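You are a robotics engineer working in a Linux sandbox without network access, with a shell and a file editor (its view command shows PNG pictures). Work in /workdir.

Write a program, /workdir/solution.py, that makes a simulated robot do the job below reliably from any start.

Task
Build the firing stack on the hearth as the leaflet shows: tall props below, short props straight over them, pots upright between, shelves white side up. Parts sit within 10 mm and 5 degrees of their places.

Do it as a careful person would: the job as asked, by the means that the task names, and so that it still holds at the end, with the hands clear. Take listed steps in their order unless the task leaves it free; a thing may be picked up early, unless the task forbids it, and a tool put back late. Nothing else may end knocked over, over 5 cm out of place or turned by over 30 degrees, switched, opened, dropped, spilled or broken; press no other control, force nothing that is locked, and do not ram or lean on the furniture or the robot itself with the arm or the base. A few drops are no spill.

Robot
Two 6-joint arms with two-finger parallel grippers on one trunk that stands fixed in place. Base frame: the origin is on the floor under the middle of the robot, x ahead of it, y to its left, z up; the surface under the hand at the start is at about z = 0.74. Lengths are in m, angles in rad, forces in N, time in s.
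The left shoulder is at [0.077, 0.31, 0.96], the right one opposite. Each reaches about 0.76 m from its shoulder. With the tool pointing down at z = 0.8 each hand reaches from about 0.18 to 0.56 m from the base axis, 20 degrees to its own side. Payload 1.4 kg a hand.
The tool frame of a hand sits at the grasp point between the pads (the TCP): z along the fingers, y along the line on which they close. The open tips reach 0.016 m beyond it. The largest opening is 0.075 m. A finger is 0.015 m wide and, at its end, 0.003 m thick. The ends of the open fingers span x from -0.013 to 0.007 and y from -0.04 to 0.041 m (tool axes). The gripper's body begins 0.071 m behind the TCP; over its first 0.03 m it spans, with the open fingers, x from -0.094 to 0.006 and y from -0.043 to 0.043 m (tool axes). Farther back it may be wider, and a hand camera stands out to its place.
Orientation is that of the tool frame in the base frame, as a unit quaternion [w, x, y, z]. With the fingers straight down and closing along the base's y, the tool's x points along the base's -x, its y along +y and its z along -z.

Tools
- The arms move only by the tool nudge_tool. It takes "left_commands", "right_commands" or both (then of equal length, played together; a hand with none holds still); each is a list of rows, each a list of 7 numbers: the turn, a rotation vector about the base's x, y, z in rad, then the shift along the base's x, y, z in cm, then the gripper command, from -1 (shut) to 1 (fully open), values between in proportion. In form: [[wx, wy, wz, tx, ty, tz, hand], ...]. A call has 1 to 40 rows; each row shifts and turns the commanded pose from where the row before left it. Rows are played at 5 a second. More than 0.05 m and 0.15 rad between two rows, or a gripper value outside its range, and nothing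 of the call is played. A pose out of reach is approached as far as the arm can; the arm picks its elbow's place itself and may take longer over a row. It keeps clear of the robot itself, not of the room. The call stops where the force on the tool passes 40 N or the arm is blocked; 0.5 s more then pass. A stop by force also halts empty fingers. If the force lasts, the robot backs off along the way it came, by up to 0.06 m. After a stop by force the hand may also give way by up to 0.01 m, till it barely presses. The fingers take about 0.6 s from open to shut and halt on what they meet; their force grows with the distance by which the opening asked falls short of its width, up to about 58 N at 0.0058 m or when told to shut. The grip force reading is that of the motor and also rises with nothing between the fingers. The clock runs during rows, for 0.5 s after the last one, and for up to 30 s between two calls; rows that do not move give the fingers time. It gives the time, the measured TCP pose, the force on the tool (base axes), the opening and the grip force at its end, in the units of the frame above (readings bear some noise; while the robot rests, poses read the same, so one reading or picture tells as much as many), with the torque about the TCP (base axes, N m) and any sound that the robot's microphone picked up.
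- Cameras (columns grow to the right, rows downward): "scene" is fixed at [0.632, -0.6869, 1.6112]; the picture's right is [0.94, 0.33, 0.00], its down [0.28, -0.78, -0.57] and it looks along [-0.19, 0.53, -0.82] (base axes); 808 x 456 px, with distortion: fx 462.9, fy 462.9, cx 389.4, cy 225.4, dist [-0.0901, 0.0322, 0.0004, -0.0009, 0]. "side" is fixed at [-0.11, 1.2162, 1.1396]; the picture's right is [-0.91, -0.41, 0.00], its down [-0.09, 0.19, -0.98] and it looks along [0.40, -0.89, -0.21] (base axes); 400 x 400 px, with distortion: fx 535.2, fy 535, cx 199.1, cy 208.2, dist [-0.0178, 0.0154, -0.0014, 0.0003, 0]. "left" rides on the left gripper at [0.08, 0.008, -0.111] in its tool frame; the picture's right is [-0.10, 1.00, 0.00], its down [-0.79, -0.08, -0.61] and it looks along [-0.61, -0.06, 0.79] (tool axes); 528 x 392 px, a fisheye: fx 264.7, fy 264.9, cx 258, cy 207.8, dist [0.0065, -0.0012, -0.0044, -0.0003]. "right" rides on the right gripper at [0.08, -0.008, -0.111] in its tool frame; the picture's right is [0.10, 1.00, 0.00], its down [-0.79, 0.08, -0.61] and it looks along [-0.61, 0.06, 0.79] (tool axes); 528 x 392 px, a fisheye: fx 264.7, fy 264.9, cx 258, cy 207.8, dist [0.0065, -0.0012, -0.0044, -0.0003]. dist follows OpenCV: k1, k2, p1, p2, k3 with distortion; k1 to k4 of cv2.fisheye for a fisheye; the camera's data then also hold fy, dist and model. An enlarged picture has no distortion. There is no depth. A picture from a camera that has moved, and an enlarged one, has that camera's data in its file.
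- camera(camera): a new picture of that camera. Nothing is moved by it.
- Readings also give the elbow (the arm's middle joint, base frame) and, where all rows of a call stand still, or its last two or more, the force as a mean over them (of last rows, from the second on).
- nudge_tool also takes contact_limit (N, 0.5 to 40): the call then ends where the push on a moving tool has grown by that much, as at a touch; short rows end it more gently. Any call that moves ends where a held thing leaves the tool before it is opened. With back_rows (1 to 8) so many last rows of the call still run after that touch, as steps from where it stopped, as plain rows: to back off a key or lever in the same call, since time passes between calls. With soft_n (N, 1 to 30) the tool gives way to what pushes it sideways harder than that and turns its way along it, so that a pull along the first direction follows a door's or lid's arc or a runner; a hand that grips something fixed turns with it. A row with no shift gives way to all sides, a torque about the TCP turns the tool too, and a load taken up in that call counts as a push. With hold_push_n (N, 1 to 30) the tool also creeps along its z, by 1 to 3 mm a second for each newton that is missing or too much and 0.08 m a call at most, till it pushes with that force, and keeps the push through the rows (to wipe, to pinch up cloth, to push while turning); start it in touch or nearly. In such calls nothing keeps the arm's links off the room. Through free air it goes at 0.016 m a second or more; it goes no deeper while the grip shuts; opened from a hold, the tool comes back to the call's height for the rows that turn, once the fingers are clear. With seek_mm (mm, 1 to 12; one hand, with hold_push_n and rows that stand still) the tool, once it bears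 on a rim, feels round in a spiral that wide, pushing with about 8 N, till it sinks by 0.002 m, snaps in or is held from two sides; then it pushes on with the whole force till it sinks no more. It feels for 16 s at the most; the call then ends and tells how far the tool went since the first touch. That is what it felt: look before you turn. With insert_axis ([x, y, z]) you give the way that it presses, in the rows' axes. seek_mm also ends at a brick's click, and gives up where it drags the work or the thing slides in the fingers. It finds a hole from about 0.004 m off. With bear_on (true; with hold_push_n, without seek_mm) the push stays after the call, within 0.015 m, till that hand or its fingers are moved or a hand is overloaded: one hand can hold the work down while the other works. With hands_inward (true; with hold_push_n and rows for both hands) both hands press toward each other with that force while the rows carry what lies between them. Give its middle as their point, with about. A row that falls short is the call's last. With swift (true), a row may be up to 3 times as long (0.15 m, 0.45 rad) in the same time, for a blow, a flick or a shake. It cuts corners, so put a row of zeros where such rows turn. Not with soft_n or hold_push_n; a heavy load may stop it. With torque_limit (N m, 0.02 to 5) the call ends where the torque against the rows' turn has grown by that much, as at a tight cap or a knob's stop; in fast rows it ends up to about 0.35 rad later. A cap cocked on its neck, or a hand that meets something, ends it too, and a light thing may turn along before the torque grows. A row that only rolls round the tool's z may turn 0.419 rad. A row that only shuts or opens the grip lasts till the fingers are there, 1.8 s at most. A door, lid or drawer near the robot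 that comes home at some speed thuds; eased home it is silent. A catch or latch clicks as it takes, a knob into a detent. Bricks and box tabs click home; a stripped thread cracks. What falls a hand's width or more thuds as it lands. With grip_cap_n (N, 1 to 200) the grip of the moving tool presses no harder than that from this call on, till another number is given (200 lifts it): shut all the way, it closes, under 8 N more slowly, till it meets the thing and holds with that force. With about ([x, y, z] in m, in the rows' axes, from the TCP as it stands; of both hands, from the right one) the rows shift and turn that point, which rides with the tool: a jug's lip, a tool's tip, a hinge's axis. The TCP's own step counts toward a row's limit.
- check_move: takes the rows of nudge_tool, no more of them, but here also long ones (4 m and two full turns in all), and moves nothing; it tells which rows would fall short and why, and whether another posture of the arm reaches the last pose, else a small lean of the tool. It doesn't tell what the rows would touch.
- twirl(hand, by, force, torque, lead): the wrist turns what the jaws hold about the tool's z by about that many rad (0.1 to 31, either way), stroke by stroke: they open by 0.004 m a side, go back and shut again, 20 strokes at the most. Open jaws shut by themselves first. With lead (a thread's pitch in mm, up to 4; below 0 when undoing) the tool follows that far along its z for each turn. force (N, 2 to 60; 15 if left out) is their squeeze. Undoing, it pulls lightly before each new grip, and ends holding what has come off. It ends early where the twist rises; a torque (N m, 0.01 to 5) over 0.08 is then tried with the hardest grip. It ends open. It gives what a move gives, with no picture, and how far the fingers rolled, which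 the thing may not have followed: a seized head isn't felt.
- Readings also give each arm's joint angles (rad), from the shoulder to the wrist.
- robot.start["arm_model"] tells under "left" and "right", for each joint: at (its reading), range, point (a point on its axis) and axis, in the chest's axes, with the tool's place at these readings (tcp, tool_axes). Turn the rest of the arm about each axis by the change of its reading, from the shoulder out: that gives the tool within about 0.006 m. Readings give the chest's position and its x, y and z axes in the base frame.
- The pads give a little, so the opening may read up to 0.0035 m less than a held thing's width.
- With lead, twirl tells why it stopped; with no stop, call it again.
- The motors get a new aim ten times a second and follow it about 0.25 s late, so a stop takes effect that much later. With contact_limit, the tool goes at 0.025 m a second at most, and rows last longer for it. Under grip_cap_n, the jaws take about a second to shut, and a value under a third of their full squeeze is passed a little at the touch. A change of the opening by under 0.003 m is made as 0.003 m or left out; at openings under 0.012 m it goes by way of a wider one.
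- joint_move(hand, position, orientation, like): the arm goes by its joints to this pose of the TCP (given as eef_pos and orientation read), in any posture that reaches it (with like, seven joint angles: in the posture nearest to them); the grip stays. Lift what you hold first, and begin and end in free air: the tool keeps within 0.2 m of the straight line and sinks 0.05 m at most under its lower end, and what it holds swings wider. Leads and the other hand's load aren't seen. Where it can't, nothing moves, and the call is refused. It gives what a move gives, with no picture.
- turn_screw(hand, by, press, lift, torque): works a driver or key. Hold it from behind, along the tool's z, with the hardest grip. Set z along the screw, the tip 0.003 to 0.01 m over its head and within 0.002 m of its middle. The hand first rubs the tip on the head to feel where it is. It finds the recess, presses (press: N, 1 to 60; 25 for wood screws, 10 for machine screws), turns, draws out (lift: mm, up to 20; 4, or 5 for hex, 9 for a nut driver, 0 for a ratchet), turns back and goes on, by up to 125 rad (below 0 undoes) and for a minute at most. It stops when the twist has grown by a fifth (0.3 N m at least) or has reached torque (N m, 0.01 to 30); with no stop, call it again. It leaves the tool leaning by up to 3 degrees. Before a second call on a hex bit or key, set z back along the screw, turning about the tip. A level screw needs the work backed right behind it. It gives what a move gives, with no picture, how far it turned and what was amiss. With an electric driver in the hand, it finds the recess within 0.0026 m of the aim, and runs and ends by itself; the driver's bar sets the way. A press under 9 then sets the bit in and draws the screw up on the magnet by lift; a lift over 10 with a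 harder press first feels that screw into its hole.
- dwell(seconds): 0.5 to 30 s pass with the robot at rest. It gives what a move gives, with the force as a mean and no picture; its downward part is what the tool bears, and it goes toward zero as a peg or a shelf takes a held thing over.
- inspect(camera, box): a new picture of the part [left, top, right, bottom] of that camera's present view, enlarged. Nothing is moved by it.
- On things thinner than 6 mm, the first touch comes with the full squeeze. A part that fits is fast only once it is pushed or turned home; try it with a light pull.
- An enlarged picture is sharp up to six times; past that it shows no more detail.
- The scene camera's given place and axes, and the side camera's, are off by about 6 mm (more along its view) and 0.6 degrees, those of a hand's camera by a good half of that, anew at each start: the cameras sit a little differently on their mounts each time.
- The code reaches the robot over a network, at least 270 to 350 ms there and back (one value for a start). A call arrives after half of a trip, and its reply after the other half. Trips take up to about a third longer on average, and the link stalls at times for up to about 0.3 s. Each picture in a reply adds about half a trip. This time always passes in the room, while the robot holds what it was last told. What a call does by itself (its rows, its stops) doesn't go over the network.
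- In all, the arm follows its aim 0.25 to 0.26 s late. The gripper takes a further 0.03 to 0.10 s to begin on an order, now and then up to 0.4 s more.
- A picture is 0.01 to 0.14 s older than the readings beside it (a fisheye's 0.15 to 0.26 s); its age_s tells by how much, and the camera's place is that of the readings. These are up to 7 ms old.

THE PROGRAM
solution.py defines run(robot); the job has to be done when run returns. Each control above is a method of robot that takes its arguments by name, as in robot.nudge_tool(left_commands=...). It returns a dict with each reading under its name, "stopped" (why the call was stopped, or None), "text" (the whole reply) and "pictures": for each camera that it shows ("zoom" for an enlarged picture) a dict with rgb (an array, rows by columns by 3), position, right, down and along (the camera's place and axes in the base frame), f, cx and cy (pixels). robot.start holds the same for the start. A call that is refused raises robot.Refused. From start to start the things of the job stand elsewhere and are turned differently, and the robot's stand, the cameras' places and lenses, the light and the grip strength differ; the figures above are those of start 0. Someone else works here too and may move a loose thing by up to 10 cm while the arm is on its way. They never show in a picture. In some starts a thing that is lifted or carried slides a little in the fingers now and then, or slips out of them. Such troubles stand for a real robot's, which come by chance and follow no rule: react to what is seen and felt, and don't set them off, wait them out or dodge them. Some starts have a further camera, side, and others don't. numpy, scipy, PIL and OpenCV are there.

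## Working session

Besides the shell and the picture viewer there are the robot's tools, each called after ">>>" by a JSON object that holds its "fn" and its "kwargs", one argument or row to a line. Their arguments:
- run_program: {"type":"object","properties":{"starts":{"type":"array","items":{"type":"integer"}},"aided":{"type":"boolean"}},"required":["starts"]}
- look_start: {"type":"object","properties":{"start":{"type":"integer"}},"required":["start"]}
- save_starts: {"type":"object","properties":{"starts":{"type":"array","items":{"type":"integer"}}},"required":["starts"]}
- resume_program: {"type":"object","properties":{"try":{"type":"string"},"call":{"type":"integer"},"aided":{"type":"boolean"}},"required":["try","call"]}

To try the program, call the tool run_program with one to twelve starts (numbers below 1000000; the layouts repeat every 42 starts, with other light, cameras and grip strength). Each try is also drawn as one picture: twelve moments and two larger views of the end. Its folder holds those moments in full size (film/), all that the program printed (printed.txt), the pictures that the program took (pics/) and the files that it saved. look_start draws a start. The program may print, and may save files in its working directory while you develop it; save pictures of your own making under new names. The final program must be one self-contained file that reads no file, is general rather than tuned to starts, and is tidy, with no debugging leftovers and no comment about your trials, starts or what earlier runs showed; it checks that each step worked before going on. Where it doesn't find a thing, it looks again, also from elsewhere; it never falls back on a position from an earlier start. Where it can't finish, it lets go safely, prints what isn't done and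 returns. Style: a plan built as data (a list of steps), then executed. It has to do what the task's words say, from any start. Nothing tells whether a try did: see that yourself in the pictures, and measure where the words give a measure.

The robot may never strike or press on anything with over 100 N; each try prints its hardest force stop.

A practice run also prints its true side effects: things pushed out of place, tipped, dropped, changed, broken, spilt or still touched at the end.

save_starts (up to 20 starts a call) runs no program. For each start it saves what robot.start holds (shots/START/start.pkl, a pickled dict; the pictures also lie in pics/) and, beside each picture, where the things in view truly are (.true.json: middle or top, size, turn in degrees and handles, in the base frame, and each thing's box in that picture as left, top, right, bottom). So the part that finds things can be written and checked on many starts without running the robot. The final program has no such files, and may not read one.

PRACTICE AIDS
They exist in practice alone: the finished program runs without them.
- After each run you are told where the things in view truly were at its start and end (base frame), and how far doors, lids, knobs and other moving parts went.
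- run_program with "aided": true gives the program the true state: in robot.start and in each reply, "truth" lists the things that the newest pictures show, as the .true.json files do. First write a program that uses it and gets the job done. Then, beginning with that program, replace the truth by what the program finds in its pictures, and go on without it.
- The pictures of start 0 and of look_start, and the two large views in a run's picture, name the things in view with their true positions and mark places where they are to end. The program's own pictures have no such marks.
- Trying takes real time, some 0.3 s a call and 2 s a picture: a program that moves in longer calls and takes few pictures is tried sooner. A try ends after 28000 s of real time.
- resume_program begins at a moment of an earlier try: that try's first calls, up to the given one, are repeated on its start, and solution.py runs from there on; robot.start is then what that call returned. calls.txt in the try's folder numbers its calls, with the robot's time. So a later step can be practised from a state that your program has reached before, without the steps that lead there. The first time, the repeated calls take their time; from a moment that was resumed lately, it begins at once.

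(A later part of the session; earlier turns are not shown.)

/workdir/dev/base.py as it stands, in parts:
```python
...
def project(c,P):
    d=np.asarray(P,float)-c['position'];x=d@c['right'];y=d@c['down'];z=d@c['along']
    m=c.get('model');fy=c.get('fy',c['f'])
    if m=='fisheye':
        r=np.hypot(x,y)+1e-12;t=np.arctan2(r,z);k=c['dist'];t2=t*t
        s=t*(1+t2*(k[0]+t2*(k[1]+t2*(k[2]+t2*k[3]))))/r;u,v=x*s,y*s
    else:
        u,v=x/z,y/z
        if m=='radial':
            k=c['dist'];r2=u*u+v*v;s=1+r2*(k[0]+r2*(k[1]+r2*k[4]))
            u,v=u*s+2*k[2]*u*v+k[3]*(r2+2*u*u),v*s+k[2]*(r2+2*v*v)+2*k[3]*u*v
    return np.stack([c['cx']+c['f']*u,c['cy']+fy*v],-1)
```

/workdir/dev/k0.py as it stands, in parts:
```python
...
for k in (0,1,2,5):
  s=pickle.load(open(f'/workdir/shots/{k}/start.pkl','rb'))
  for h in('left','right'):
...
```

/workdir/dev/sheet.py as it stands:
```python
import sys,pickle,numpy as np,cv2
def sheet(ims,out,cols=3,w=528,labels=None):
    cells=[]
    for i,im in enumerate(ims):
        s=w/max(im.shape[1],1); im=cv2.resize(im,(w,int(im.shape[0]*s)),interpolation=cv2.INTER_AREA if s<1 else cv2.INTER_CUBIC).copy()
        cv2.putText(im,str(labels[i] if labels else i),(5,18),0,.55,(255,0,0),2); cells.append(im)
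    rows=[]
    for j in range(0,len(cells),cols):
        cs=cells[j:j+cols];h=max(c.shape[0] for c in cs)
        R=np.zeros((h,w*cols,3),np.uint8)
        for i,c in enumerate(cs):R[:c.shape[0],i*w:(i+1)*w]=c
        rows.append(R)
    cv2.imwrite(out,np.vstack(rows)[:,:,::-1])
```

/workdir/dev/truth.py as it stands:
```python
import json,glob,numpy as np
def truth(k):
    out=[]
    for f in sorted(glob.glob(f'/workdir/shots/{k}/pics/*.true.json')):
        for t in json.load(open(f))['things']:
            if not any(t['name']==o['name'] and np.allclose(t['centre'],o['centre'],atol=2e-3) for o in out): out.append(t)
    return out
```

View /workdir/pics/a.png

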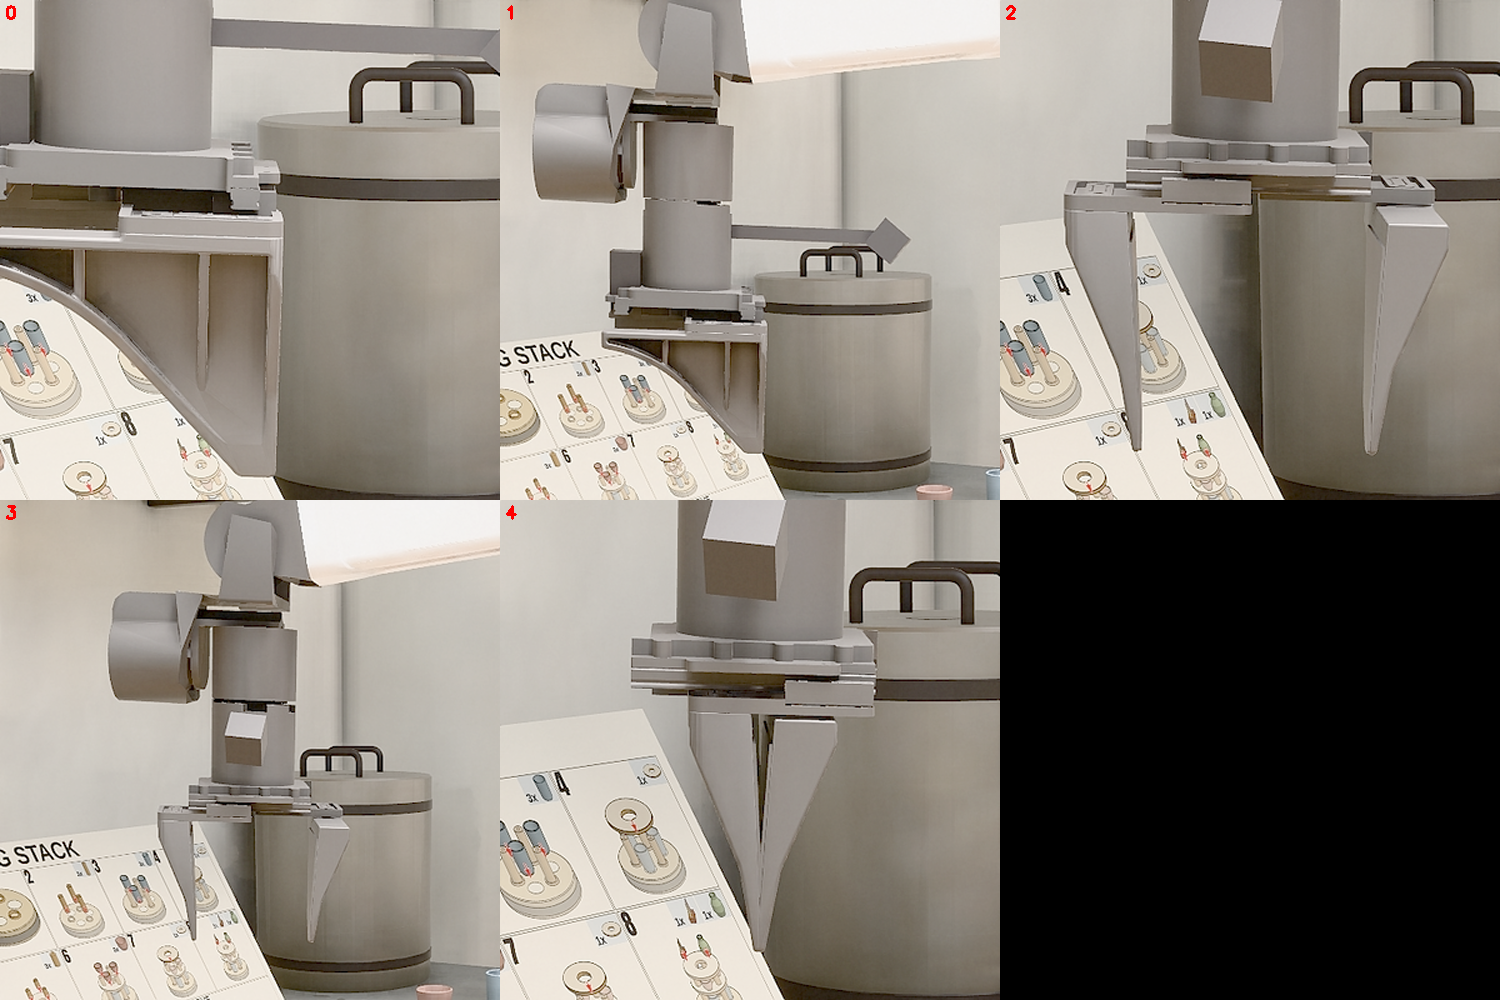

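View /workdir/pics/b.png

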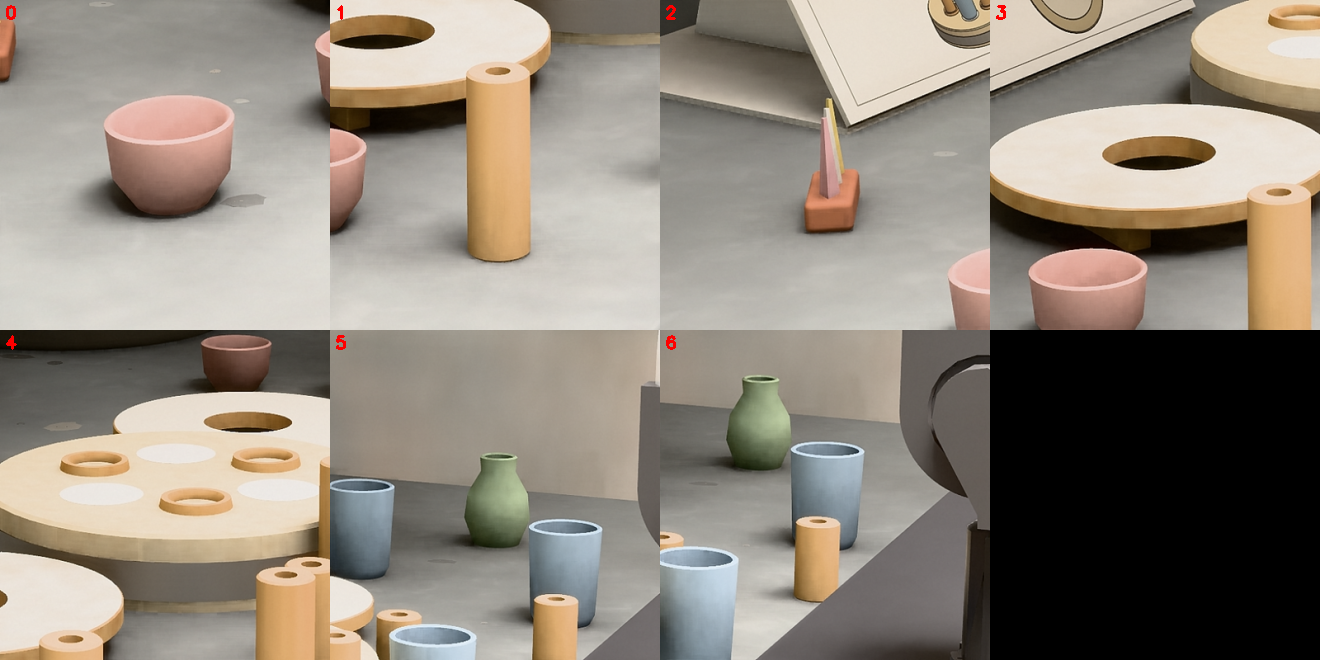

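View /workdir/pics/c.png

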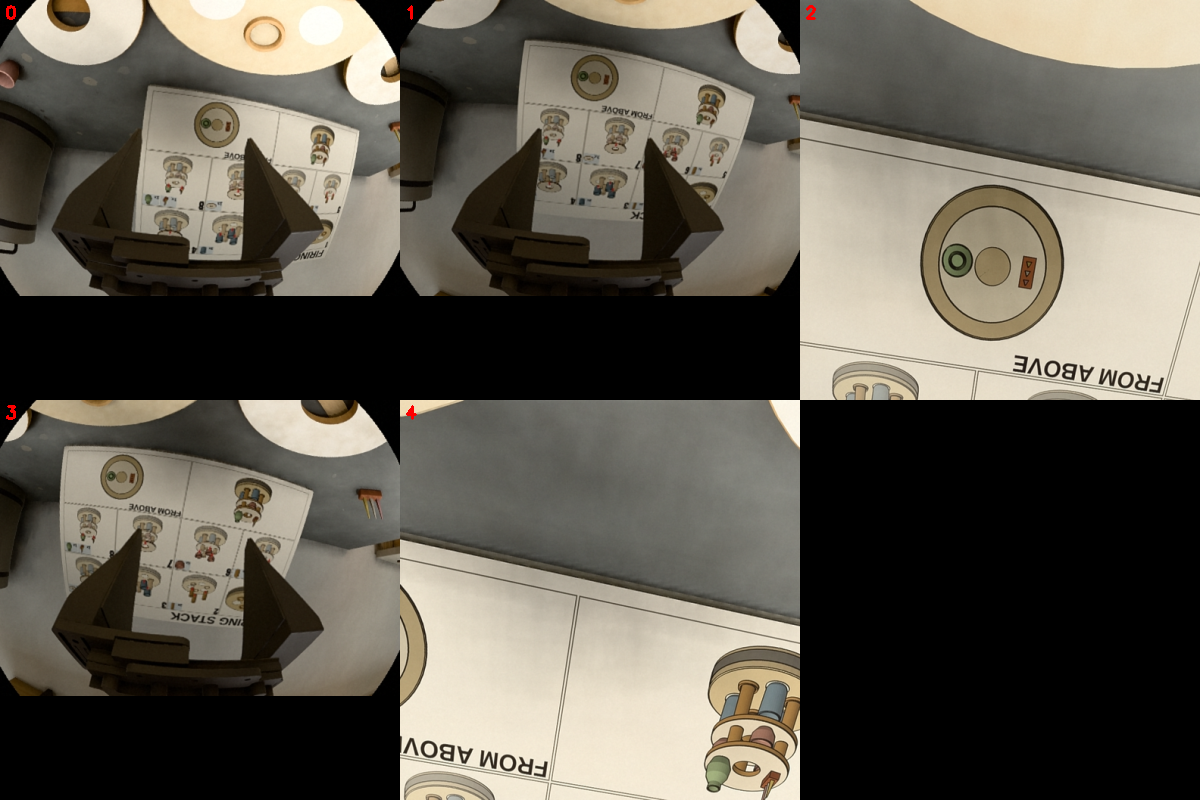

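```bash
mkdir -p /workdir/src; cd /workdir/src; cat > a_head.py <<'EOF'
"""Build the kiln firing stack on the hearth, as the leaflet shows it.

The program keeps a map of the bench, fitted to the edges in its pictures.  Every picture of a hand
camera also tells where that hand truly is, which corrects the arm's model.  Grasps and paths are
searched against the map, and each part is steered onto its place by sight.
Lengths are in metres, angles in radians, and poses are 4 x 4 matrices in the base frame.
"""
import itertools
from dataclasses import dataclass

import cv2
import numpy as np
from scipy.spatial import ConvexHull
from scipy.spatial.transform import Rotation

MM = 1e-3
DEG = np.pi / 180
TABLE = 0.74
UP = np.array([0.0, 0.0, 1.0])
HANDS = ("left", "right")


# ---------------------------------------------------------------------------------------- geometry

def norm(v):
    return np.linalg.norm(v, axis=-1)


def unit(v):
    return v / np.maximum(norm(v), 1e-12)[..., None]


def wrap(angle):
    return (angle + np.pi) % (2 * np.pi) - np.pi


def turn(vector):
    return Rotation.from_rotvec(vector).as_matrix()


def frame(position=(0, 0, 0), rotation=np.eye(3)):
    """One pose or a stack of poses."""
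    position, rotation = np.asarray(position, float), np.asarray(rotation, float)
    pose = np.zeros(np.broadcast_shapes(position.shape[:-1], rotation.shape[:-2]) + (4, 4))
    pose[..., :3, :3], pose[..., :3, 3], pose[..., 3, 3] = rotation, position, 1
    return pose


def upright(position, yaw=0.0):
    return frame(position, turn(np.multiply.outer(yaw, UP)))


def inverse(pose):
    back = np.swapaxes(pose[..., :3, :3], -1, -2)
    return frame(-(back @ pose[..., :3, 3:])[..., 0], back)


def carry(pose, points):
    """Points (n x 3) given in a frame, or in each of a stack of frames, as base points."""
    return np.asarray(points) @ np.swapaxes(pose[..., :3, :3], -1, -2) + pose[..., None, :3, 3]


def nudged(pose, step):
    """The pose shifted by step[:3] and turned about its own origin by step[3:], in base axes."""
    step = np.asarray(step, float)
    return frame(pose[..., :3, 3] + step[..., :3], turn(step[..., 3:]) @ pose[..., :3, :3])


def difference(pose, origin):
    """The step that takes origin to pose."""
    spin = Rotation.from_matrix(pose[..., :3, :3] @ np.swapaxes(origin[..., :3, :3], -1, -2))
    return np.concatenate([pose[..., :3, 3] - origin[..., :3, 3], spin.as_rotvec()], -1)


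def shifted(pose, shift):
    return frame(pose[..., :3, 3] + shift, pose[..., :3, :3])


def yaw_of(pose):
    return np.arctan2(pose[..., 1, 0], pose[..., 0, 0])


def tilt_of(pose):
    return np.arccos(np.clip(pose[..., 2, 2], -1, 1))


def spread(*sigmas):
    return np.diag(np.square(sigmas))
EOF
cat > b_shapes.py <<'EOF'


# ------------------------------------------------------------------------------------------ shapes

COLOURS = {
    "table": (115, 117, 115), "hand": (42, 38, 35),
    "prop": (200, 148, 80), "prop top": (235, 188, 130), "prop bore": (100, 62, 25),
    "beaker": (112, 142, 168), "beaker rim": (165, 195, 220), "beaker inside": (72, 98, 122),
    "bowl": (160, 110, 100), "bowl rim": (210, 155, 145), "bowl inside": (180, 125, 115),
    "vase": (125, 150, 105), "vase rim": (150, 175, 128), "vase inside": (40, 50, 28),
    "shelf": (235, 228, 215), "shelf edge": (165, 118, 55),
    "hearth": (230, 210, 170), "hearth edge": (165, 145, 105), "band": (72, 68, 62),
    "ring": (200, 148, 80), "ring top": (225, 175, 110), "spot": (230, 224, 216),
    "pat": (150, 78, 42), "pat top": (185, 105, 62),
    "yellow cone": (175, 155, 70), "white cone": (185, 180, 168), "pink cone": (185, 135, 140),
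}
COLOUR_INDEX = {name: i for i, name in enumerate(COLOURS)}
LOG_COLOURS = np.log(np.array(list(COLOURS.values()), float))


class Lathe:
    """A solid of revolution.  The profile lists (radius, height, colour up to the next point) in mm."""

    def __init__(self, profile, at=(0, 0, 0)):
        self.at = np.array(at, float)
        self.r, self.z = np.array([p[:2] for p in profile], float).T * MM
        self.colours = np.array([COLOUR_INDEX[p[2]] for p in profile[:-1]])

    def hit(self, origin, rays):
        """Distance and colour of the first surface along each ray."""
        o = origin - self.at
        r0, z0, rise, run = self.r[:-1], self.z[:-1], np.diff(self.z), np.diff(self.r)
        dx, dy, dz = rays.T[:, :, None]
        flat = rise == 0
        slope = run / np.where(flat, 1, rise)
        a, b = r0 + slope * (o[2] - z0), slope * dz
        qa, qb, qc = dx * dx + dy * dy - b * b, o[0] * dx + o[1] * dy - a * b, o[:2] @ o[:2] - a * a
        with np.errstate(invalid="ignore", divide="ignore"):
            root = np.sqrt(qb * qb - qa * qc)
            t = np.where(flat, (z0 - o[2]) / dz, np.stack([-qb - root, -qb + root]) / qa)
            part = np.where(flat, (np.hypot(o[0] + t * dx, o[1] + t * dy) - r0) / run, (o[2] + t * dz - z0) / rise)
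            t = np.where((t > 0) & (part >= 0) & (part <= 1), t, np.inf).min(0)
        return t.min(1), self.colours[t.argmin(1)]

    def edges(self, eye, spacing):
        """Points and tangents of the circles and of the outline as seen from the eye."""
        eye = eye - self.at
        points, tangents = [], []
        for r, z in zip(self.r, self.z):
            if r > 0:
                a = np.linspace(0, 2 * np.pi, int(np.clip(2 * np.pi * r / spacing, 12, 160)), endpoint=False)
                points.append(np.c_[r * np.cos(a), r * np.sin(a), 0 * a + z])
                tangents.append(np.c_[-np.sin(a), np.cos(a), 0 * a])
        for r, z, run, rise in zip(self.r, self.z, np.diff(self.r), np.diff(self.z)):
            cosine = (r + run / rise * (eye[2] - z)) / (norm(eye[:2]) + 1e-9) if rise > 0 else 1
            if abs(cosine) < 1:
                count = int(np.clip(rise / spacing, 1, 30))
                part = (np.arange(count) + 0.5) / count
                for a in np.arctan2(eye[1], eye[0]) + np.array([-1, 1]) * np.arccos(cosine):
                    line = np.array([run * np.cos(a), run * np.sin(a), rise])
                    points.append([r * np.cos(a), r * np.sin(a), z] + np.outer(part, line))
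                    tangents.append(np.tile(unit(line), (count, 1)))
        return np.vstack(points) + self.at, np.vstack(tangents)


class Block:
    """A convex solid, given by its corners in mm."""

    def __init__(self, corners, colour, top=None):
        self.corners = np.array(corners, float) * MM
        hull = ConvexHull(self.corners)
        self.normals, self.offsets = hull.equations[:, :3], hull.equations[:, 3]
        self.colours = np.where(self.normals[:, 2] > 0.9, COLOUR_INDEX[top or colour], COLOUR_INDEX[colour])
        self.lines = [self.corners[np.delete(hull.simplices[i], k)]
                      for i, others in enumerate(hull.neighbors) for k, j in enumerate(others)
                      if i < j and self.normals[i] @ self.normals[j] < 0.9999]

    def hit(self, origin, rays):
        rate = rays @ self.normals.T
        t = -(self.normals @ origin + self.offsets) / np.where(rate == 0, 1e-12, rate)
        entries = np.where(rate < 0, t, -np.inf)
        enter, leave = entries.max(1), np.where(rate >= 0, t, np.inf).min(1)
        return np.where((enter < leave) & (enter > 0), enter, np.inf), self.colours[entries.argmax(1)]

    def edges(self, eye, spacing):
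        points, tangents = [], []
        for a, b in self.lines:
            count = int(np.clip(norm(b - a) / spacing, 1, 30))
            points.append(a + np.outer((np.arange(count) + 0.5) / count, b - a))
            tangents.append(np.tile(unit(b - a), (count, 1)))
        return np.vstack(points), np.vstack(tangents)


def polar(radius, angle, height=0.0):
    return np.array([radius * np.cos(angle), radius * np.sin(angle), height])
EOF
cat > c_see.py <<'EOF'


# ------------------------------------------------------------------------------------------ seeing

class Thing:
    """Something on the map: its kind, the pose of the middle of its foot, and that pose's covariance."""

    def __init__(self, kind, pose, cov=None):
        self.kind, self.pose, self.cov = kind, pose, cov
        self.shape = SHAPES[kind]

    @property
    def position(self):
        return self.pose[:3, 3]

    @property
    def middle(self):
        return carry(self.pose, [[0, 0, self.shape.height / 2]])[0]


class View:
    """A picture with its lens, the believed pose of its camera, and what rides along with that camera."""

    def __init__(self, picture):
        self.image = cv2.GaussianBlur(np.asarray(picture["rgb"], np.float32), (0, 0), 0.6)
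        self.size = np.array(self.image.shape[1::-1])
        axes = np.column_stack([picture[key] for key in ("right", "down", "along")])
        self.given = frame(picture["position"], Rotation.from_matrix(axes).as_matrix())
        self.pose, self.cov, self.riders = self.given, None, []
        self.focal = np.array([picture["f"], picture.get("fy", picture["f"])], float)
        self.centre = np.array([picture["cx"], picture["cy"]], float)
        self.model, self.dist = picture.get("model"), picture.get("dist")

    def project(self, points, pose=None):
        """Pixels of base points; far outside the picture for points behind the camera."""
        x, y, z = np.moveaxis(carry(inverse(self.pose if pose is None else pose), points), -1, 0)
        r, k = np.hypot(x, y) + 1e-12, self.dist
        angle = np.arctan2(r, z)
        if self.model == "fisheye":
            a2 = angle * angle
            scale = angle * (1 + a2 * (k[0] + a2 * (k[1] + a2 * (k[2] + a2 * k[3])))) / r
            u, v = x * scale, y * scale
        else:
            u, v = x / np.maximum(z, 1e-6), y / np.maximum(z, 1e-6)
            if k is not None:
                r2 = u * u + v * v
                scale = 1 + r2 * (k[0] + r2 * (k[1] + r2 * k[4]))
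                u, v = (u * scale + 2 * k[2] * u * v + k[3] * (r2 + 2 * u * u),
                        v * scale + 2 * k[3] * u * v + k[2] * (r2 + 2 * v * v))
        return np.where((angle < LENS_FIELD)[..., None], np.stack([u, v], -1) * self.focal + self.centre, -1e3)

    def shows(self, pixels, margin=3):
        return np.all((pixels > margin) & (pixels < self.size - 1 - margin), -1)


LENS_FIELD = 1.03
SHADE_BLIND = np.eye(3) - 0.7 / 3       # counts a change of hue for more than a change of brightness


def sample(image, pixels):
    """Bilinear values of an image at an array (n x m x 2) of pixels."""
    pixels = np.asarray(pixels, np.float32)
    return np.concatenate([cv2.remap(image, pixels[i:i + 30000], None, cv2.INTER_LINEAR,
                                     borderMode=cv2.BORDER_REPLICATE) for i in range(0, len(pixels), 30000)])


def cast(things, eye, rays):
    """Distance, colour and owner (index into things, or -1) of what each ray meets first."""
    depth = np.full(len(rays), np.inf)
    colour, owner = np.zeros(len(rays), int), np.full(len(rays), -1)
    for index, thing in enumerate(things):
        to = thing.middle - eye
        near = np.flatnonzero(to @ to - np.maximum(rays @ to, 0) ** 2 < thing.shape.bound ** 2)
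        if len(near):
            origin, local = carry(inverse(thing.pose), [eye])[0], rays[near] @ thing.pose[:3, :3]
            for part in thing.shape.parts:
                t, c = part.hit(origin, local)
                first = t < depth[near]
                depth[near[first]], colour[near[first]], owner[near[first]] = t[first], c[first], index
    return depth, colour, owner


class Outline:
    """The edges that the wanted things should show in a view, with the change of colour across each."""

    def __init__(self, view, things, wanted, spacing=4.0):
        scene = list(things) + [rider for rider in view.riders if rider not in things]
        eye = view.pose[:3, 3]
        points, tangents, owners = [np.zeros((0, 3))], [np.zeros((0, 3))], [np.zeros(0, int)]
        for thing in wanted:
            step = spacing * norm(thing.middle - eye) / view.focal[0]
            for part in thing.shape.parts:
                p, t = part.edges(carry(inverse(thing.pose), [eye])[0], step)
                points.append(carry(thing.pose, p))
                tangents.append(t @ thing.pose[:3, :3].T)
                owners.append(np.full(len(p), scene.index(thing)))
        points, tangents, owners = (np.concatenate(a) for a in (points, tangents, owners))
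        keep = view.shows(view.project(points))
        points, tangents, owners = points[keep], tangents[keep], owners[keep]

        rays, distance = unit(points - eye), norm(points - eye)
        across = unit(np.cross(rays, tangents)) / view.focal[0]
        (d0, c0, o0), (d1, c1, o1) = (cast(scene, eye, unit(rays + s * across)) for s in (-0.03, 0.03))
        keep = (c0 != c1) & (np.abs(np.minimum(d0, d1) - distance) < 4 * MM) & ((o0 == owners) | (o1 == owners))
        points, tangents, owners, rays, across, c0, c1 = (
            a[keep] for a in (points, tangents, owners, rays, across, c0, c1))
        wide0, wide1 = (cast(scene, eye, unit(rays + s * across))[1] for s in (-1.7, 1.7))
        contrast = (LOG_COLOURS[wide1] - LOG_COLOURS[wide0]) @ SHADE_BLIND

        pixels = view.project(points)
        along = unit(view.project(points + 1e-5 * tangents) - pixels)
        normals = np.c_[-along[:, 1], along[:, 0]]
        normals *= np.sign(np.sum(normals * (view.project(points + 0.1 * across) - pixels), 1))[:, None]
        keep = norm(contrast) > 0.09
        self.points, self.pixels, self.normals = points[keep], pixels[keep], normals[keep]
        self.contrast, self.clean = contrast[keep], ((wide0 == c0) & (wide1 == c1))[keep]
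        self.owners = np.array([wanted.index(thing) if thing in wanted else -1 for thing in scene])[owners[keep]]

    def likeness(self, change):
        """How well changes of colour (n x m x 3) agree with the expected ones; about 1 for a good match."""
        size = norm(self.contrast)[:, None]
        agreed = np.sum(change * unit(self.contrast)[:, None], -1)
        return (agreed - 0.5 * np.sqrt(np.maximum(np.sum(change ** 2, -1) - agreed ** 2, 0))) / size

    def search(self, view, reach):
        """Offset (pixels, along the normal) of the best edge within reach of each point; nan if none."""
        offsets = np.arange(-reach - 1.5, reach + 1.51, 0.5)
        strip = sample(view.image, self.pixels[:, None] + offsets[:, None] * self.normals[:, None])
        change = (strip[:, 4:] - strip[:, :-4]) / (strip.mean(1, keepdims=True) + 8) @ SHADE_BLIND
        score, offsets = self.likeness(change), offsets[2:-2]
        before, here, after = score[:, :-2], score[:, 1:-1], score[:, 2:]
        peaks = (here >= before) & (here > after) & (here > 0.15)
        merit = np.where(peaks, np.minimum(here, 0.7) * np.exp(-0.5 * (offsets[1:-1] / reach) ** 2), 0)
        rows, best = np.arange(len(score)), merit.argmax(1)
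        a, b, c = before[rows, best], here[rows, best], after[rows, best]
        fine = 0.25 * (a - c) / np.minimum(a - 2 * b + c, -1e-9)
        return np.where(merit[rows, best] > 0, offsets[1:-1][best] + fine, np.nan)

    def match(self, view, pixels, width):
        """Mean agreement of the picture with the outline laid at each of several sets (m x n x 2) of pixels."""
        logs = np.log(cv2.GaussianBlur(view.image, (0, 0), 0.5 * width) + 8) @ SHADE_BLIND.astype(np.float32)
        pixels, side = np.swapaxes(pixels, 0, 1), width * self.normals[:, None]
        score = np.clip(self.likeness(sample(logs, pixels + side) - sample(logs, pixels - side)), -0.3, 0.8)
        return np.mean(score * view.shows(pixels), 0)


def fit(views, things, wanted, reaches):
    """Move the cameras and the wanted things, within their covariances, till their edges lie on the pictures'.

    Returns for each view and thing the count of expected edge points and of those that were found, and
    the covariance of each camera and thing after the fit.
    """
    bodies = list(views) + list(wanted)
    priors = [body.pose for body in bodies]
    stiffness = [np.linalg.inv(body.cov + 1e-14 * np.eye(6)) for body in bodies]
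    for reach in reaches:
        rows, misses, sigmas, tallies = [], [], [], []
        for v, view in enumerate(views):
            seen = [t for t in wanted if t in view.riders or not any(t in other.riders for other in views)]
            outline = Outline(view, things, seen)
            if not len(outline.points):
                continue
            miss = outline.search(view, reach)
            slope = np.stack([np.sum((view.project(outline.points + 1e-5 * axis) - outline.pixels)
                                     * outline.normals, 1) / 1e-5 for axis in np.eye(3)], 1)
            row, sigma = np.zeros((len(miss), 6 * len(bodies))), np.where(outline.clean, 0.5, 1.2)
            for k, thing in enumerate(seen):
                own, at = outline.owners == k, 6 * bodies.index(thing)
                row[own, at:at + 6] = np.c_[slope[own], np.cross(outline.points[own] - thing.position, slope[own])]
                if thing not in view.riders:
                    lever = outline.points[own] - view.pose[:3, 3]
                    row[own, 6 * v:6 * v + 6] = -np.c_[slope[own], np.cross(lever, slope[own])]
                sigma[own] *= np.sqrt(1 + own.sum() / 40)
                tallies.append((view, thing, sum(map(len, misses)) + np.flatnonzero(own)))
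            rows.append(row), misses.append(miss), sigmas.append(sigma)
        rows, misses = np.vstack(rows + [np.zeros((0, 6 * len(bodies)))]), np.concatenate(misses + [[]])
        sigmas, found = np.concatenate(sigmas + [[]]), np.isfinite(misses)
        misses = np.where(found, misses, 0)
        normal, pull = np.zeros((6 * len(bodies),) * 2), np.zeros(6 * len(bodies))
        for i, body in enumerate(bodies):
            normal[6 * i:6 * i + 6, 6 * i:6 * i + 6] = stiffness[i]
            pull[6 * i:6 * i + 6] = stiffness[i] @ difference(priors[i], body.pose)
        step = np.zeros(len(pull))
        for scale in np.geomspace(reach, max(0.2 * reach, 0.6), 5):
            weight = found / (1 + ((misses - rows @ step) / scale) ** 2) ** 2 / sigmas ** 2
            information = normal + rows.T @ (weight[:, None] * rows)
            step = np.linalg.solve(information, pull + rows.T @ (weight * misses))
        for i, body in reversed(list(enumerate(bodies))):
            moved = nudged(body.pose, step[6 * i:6 * i + 6])
            if body in views:
                ride = moved @ inverse(body.pose)
                for rider in body.riders:
                    rider.pose = ride @ rider.pose
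                    if rider in wanted:
                        priors[bodies.index(rider)] = ride @ priors[bodies.index(rider)]
            body.pose = moved
    good = found & (np.abs(misses - rows @ step) < 1.3)
    support = {(view, thing): (len(own), int(good[own].sum())) for view, thing, own in tallies}
    cov = np.linalg.inv(information)
    return support, {body: cov[6 * i:6 * i + 6, 6 * i:6 * i + 6] for i, body in enumerate(bodies)}


def align(view, things, wanted, pivot, span, step):
    """Turn the camera about the pivot, by up to span about each axis, to where the outline matches best."""
    outline = Outline(view, things, wanted, spacing=7.0)
    if not len(outline.points):
        return
    ticks = np.arange(-round(span / step), round(span / step) + 1) * step
    spins = np.array([s for s in itertools.product(ticks, repeat=3) if norm(np.array(s)) < 1.15 * span])
    rides = frame(pivot, turn(spins)) @ frame(-pivot)
    width = max(1.5, 0.55 * step * view.focal[0])
    score = outline.match(view, view.project(outline.points, rides @ view.pose), width)
    ride = rides[score.argmax()]
    for body in [view] + view.riders:
        body.pose = ride @ body.pose
EOF
cat > b2_parts.py <<'EOF'


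@dataclass
class Shape:
    parts: list
    radius: float
    height: float

    @property
    def bound(self):
        return np.hypot(self.radius, self.height / 2) + MM


def pot(name, outside, wall):
    """A turned pot from the (radius, height) points of its outside."""
    (foot, _), (lip, height) = outside[0], outside[-1]
    profile = [(0, 0, name)] + [(r, z, name) for r, z in outside[:-1]] + [(lip, height, name + " rim")]
    profile += [(r - wall, max(z, wall), name + " inside") for r, z in outside[::-1]] + [(0, wall)]
    return Shape([Lathe(profile)], max(r for r, _ in outside) * MM, height * MM)


def tube(radius, bore, height, side, top, inside):
    profile = [(bore, 0, side), (radius, 0, side), (radius, height, top), (bore, height, inside), (bore, 0)]
    return Shape([Lathe(profile)], radius * MM, height * MM)


def box(xs, ys, zs):
    return list(itertools.product(xs, ys, zs))


def finger_blocks(side, opening):
    """One finger in the tool frame, as a chain of blocks between sections (z, least x, thickness)."""
    sections = [(16, -4, 3), (-8, -27, 8), (-24, -43, 13), (-42, -62, 21), (-58, -94, 24)]
    inner = opening / 2 / MM
    return [Block([(x, side * (inner + y), z) for z, least, thick in pair for x in (least, 7) for y in (0, thick)],
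                  "hand") for pair in zip(sections, sections[1:])]


def hand_shape(opening):
    body = Block(box((-96, 8), (-62, 62), (-92, -56)), "hand")
    return Shape(finger_blocks(-1, opening) + finger_blocks(1, opening) + [body], 0.16, 0.0)


def make_shapes(P):
    H = P['hh']
    ring = [(P['ro'], 0, "ring"), (P['rt'], P['rh'], "ring top"), (P['ri'], P['rh'], "ring"), (P['rb'], 0)]
    hearth = [Lathe([(P['hb'], 0, "hearth edge"), (P['hb'], P['h0'], "band"), (P['hm'], P['h0'], "band"), (P['hm'], P['h1'], "hearth edge"), (P['hr'], P['h1'], "hearth edge"), (P['hr'], H, "hearth"), (0, H)])]
    hearth += [Lathe(ring, polar(P['rr'] * MM, a * DEG, H * MM)) for a in (0, 120, 240)]
    hearth += [Lathe([(P['sr'], 0.2, "spot"), (0, 0.2)], polar(P['pr'] * MM, a * DEG, H * MM)) for a in (60, 180, 300)]
    cones = [Block(box((-P['cx'], P['cx']), (-P['cy'], P['cy']), (0, P['cz'])), "pat", "pat top")]
    return {
        "hearth": Shape(hearth, 0.12, 0.06),
        "tall prop": tube(P['pp'], P['pb'], 75, "prop", "prop top", "prop bore"),
        "short prop": tube(P['pp'], P['pb'], 45, "prop", "prop top", "prop bore"),
        "shelf": tube(P['so'], P['sh'], 10, "shelf edge", "shelf", "shelf edge"),
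        "beaker": pot("beaker", [(P['k0'], 0), (P['k1'], P['kz']), (P['k2'], 60)], P['kw']),
        "bowl": pot("bowl", [(P['b0'], 0), (P['b1'], P['bz']), (P['b2'], 32)], P['bw']),
        "vase": pot("vase", [(P['v0'], 0), (P['v1'], P['vz1']), (P['v2'], P['vz2']), (P['v3'], P['vz3']), (P['v4'], 62)], P['vw']),
        "cone pack": Shape(cones, 0.025, 0.05),
        "hand": hand_shape(0.075),
    }

P0 = dict(hh=45, ro=19.5, rt=18, rh=5, ri=15, rb=14.5, hb=110, h0=5, hm=107, h1=33, hr=110, rr=55, pr=55, sr=21, cx=22, cy=10, cz=12,
          pp=12.5, pb=4.6, so=82, sh=28, k0=18, k1=20, kz=6, k2=22.5, kw=2.5, b0=15, b1=22.5, bz=16, b2=24, bw=2.5,
          v0=17.5, v1=23, vz1=20, v2=21, vz2=34, v3=11.5, vz3=53, v4=13, vw=2.5)
SHAPES = make_shapes(P0)
EOF
cat > ../dev/lib.py <<'EOF'
import sys,os,glob,pickle,json,time
sys.path.insert(0,'/workdir/dev')
from truth import truth
from sheet import sheet
for _f in sorted(glob.glob('/workdir/src/*.py'),key=lambda f:os.path.basename(f).replace('_',' ')):
    exec(compile(open(_f).read(),_f,'exec'),globals())
np.set_printoptions(precision=4,suppress=True,linewidth=170)
KIND={'tall kiln prop':'tall prop','short kiln prop':'short prop','raw blue beaker':'beaker','raw pink bowl':'bowl','kiln shelf':'shelf','raw green vase':'vase','cone pack':'cone pack'}
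def true_things(T,s=0.0004):
    return [Thing(KIND[t['name']],upright([*t['centre'][:2],t['foot_top_z'][0]],t['yaw']*DEG),spread(s,s,1e-5,1e-5,1e-5,0.01)) for t in T]
def add_hand(view,hand,opening=0.075):
    sgn=1 if hand=='left' else -1
    R=np.array([[-0.0975*sgn,0.9952,0],[0,0,0],[-0.609,-0.06*sgn,0.7908]]);R[1]=np.cross(R[2],R[0])
    M=frame([0.08,0.008*sgn,-0.111],Rotation.from_matrix(R.T).as_matrix())
    t=Thing('hand',view.pose@inverse(M));t.shape=hand_shape(opening);view.riders.append(t);return t
def overlay(view,things,wanted=None,scale=2,reach=2):
    im=cv2.resize(np.clip(view.image,0,255).astype(np.uint8),None,fx=scale,fy=scale,interpolation=cv2.INTER_CUBIC)
    o=Outline(view,things,wanted if wanted is not None else things)
    if len(o.points):
        m=o.search(view,reach)
        for p,e in zip(o.pixels,m):
            cv2.circle(im,tuple(np.round(((p+.5)*scale-.5)*16).astype(int)),14,(0,255,0) if abs(e)<1.3 else (255,0,0),-1,cv2.LINE_AA,4)
    return im
def start(k): return pickle.load(open(f'/workdir/shots/{k}/start.pkl','rb'))
EOF
cd ..; cat > dev/t1.py <<'EOF'
from lib import *
ims=[]
for k in range(0,12):
  s=start(k)
  for h in HANDS:
    T=true_things(truth(k)); v=View(s['pictures'][h]); hand=add_hand(v,h); t0=time.time()
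    tool=hand.pose.copy()
    align(v,T,T,hand.position.copy(),8*DEG,1*DEG)
    v.cov=spread(.01,.01,.01,.03,.03,.03)
    sup,cov=fit([v],T,T,[6,4,3,2,2])
    n=np.sum(list(sup.values()),0)
    d=difference(hand.pose,tool)
    print(k,h,n,'tcp mm',np.round(d[:3]*1e3,1),'deg',np.round(d[3:]/DEG,1),'sd',np.round(np.sqrt(np.diag(cov[v]))*[1e3,1e3,1e3,57,57,57],2),round(time.time()-t0,2))
    if k<1: ims.append(overlay(v,T,T+[hand]))
sheet(ims,'/workdir/pics/a.png',cols=2,w=900)
EOF
cd dev; python3 t1.py
```

```text
0 left [480 370] tcp mm [0.4 5.4 3. ] deg [ 0.8 -2.5  1.3] sd [0.8  0.73 0.84 0.09 0.12 0.08] 0.48
0 right [842 663] tcp mm [ 5.1 -1.6 -9.3] deg [-0.7  3.4 -0.8] sd [0.71 0.59 0.57 0.07 0.11 0.04] 0.63
1 left [458 343] tcp mm [ 0.8 -2.   1.3] deg [-2.9 -0.6 -0. ] sd [1.37 0.77 1.05 0.08 0.17 0.09] 0.37
1 right [788 658] tcp mm [ 0.7  0.9 -4. ] deg [-1.6 -1.6 -3.9] sd [0.87 0.67 0.75 0.06 0.13 0.04] 0.5
2 left [889 690] tcp mm [-1.7 -2.4  0.7] deg [-1.  -1.4  1.5] sd [0.63 0.59 0.45 0.07 0.11 0.04] 0.56
2 right [880 722] tcp mm [-2.9  8.  -3.2] deg [ 0.4 -3.4 -1.1] sd [0.62 0.51 0.44 0.06 0.11 0.04] 0.59
3 left [698 585] tcp mm [-1.  -1.2  0.3] deg [ 0.   0.4 -3.7] sd [0.92 0.82 0.65 0.08 0.15 0.05] 0.54
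3 right [850 710] tcp mm [-1.6 -0.5 -0.6] deg [ 1.  -0.2 -0.8] sd [0.6  0.49 0.47 0.06 0.1  0.03] 0.57
4 left [716 529] tcp mm [-2.4  1.  -3.1] deg [ 1.7  0.7 -1.3] sd [0.83 0.67 0.6  0.07 0.13 0.05] 0.58
4 right [727 630] tcp mm [ 2.3 -5.9  3. ] deg [-1.4  2.5  3.4] sd [0.7  0.57 0.54 0.06 0.12 0.04] 0.51
5 left [461 344] tcp mm [ 6.4 -0.4 -0.3] deg [-2.  -0.7  0.6] sd [1.06 0.7  0.9  0.09 0.16 0.07] 0.34
5 right [821 663] tcp mm [ 2.5  2.6 -5.7] deg [ 1.  -0.4 -0.1] sd [0.61 0.48 0.55 0.05 0.11 0.04] 0.56
6 left [750 587] tcp mm [ 3.7  7.  -1.2] deg [0.4 1.2 1.8] sd [0.68 0.58 0.53 0.07 0.12 0.04] 0.56
6 right [511 351] tcp mm [0.3 4.7 1. ] deg [ 0.7 -0.3 -1.7] sd [1.39 0.71 1.19 0.1  0.2  0.08] 0.52
7 left [431 313] tcp mm [-0.6  0.7  4.5] deg [ 0.5  0.1 -0.8] sd [1.36 0.71 1.24 0.12 0.19 0.07] 0.39
7 right [818 643] tcp mm [-0.5 -2.9 -0.3] deg [-0.2  0.3 -1.4] sd [0.69 0.63 0.63 0.07 0.12 0.04] 0.69
8 left [889 720] tcp mm [-7.   1.3  3.6] deg [-1.3  0.4 -3.1] sd [0.78 0.6  0.52 0.07 0.13 0.04] 0.64
8 right [756 631] tcp mm [ 2.6 -5.   0.2] deg [-2.6  2.3 -0.7] sd [0.98 0.62 0.55 0.07 0.14 0.04] 0.56
9 left [455 328] tcp mm [-5.5  3.6  7.5] deg [ 0.4 -5.3  1.9] sd [1.24 0.84 1.19 0.12 0.16 0.08] 0.38
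9 right [694 559] tcp mm [5.7 1.3 0.8] deg [-1.3 -1.2  1.5] sd [0.78 0.63 0.65 0.07 0.13 0.05] 0.54
10 left [495 415] tcp mm [0.5 4.8 2.5] deg [0.  4.5 6.5] sd [1.21 0.92 1.04 0.09 0.18 0.06] 0.52
10 right [307 217] tcp mm [-9.7 -1.8  9.1] deg [-2.5 -2.2 -1.6] sd [2.02 1.18 1.65 0.14 0.22 0.12] 0.35
11 left [750 612] tcp mm [-5.5 -5.6  0.2] deg [-3.4 -1.6  2.6] sd [0.8  0.67 0.68 0.07 0.13 0.05] 0.61
11 right [747 577] tcp mm [ 8.2 -9.4 -5.3] deg [-3.8  1.7 -0.8] sd [0.9  0.78 0.71 0.08 0.14 0.05] 0.63
```

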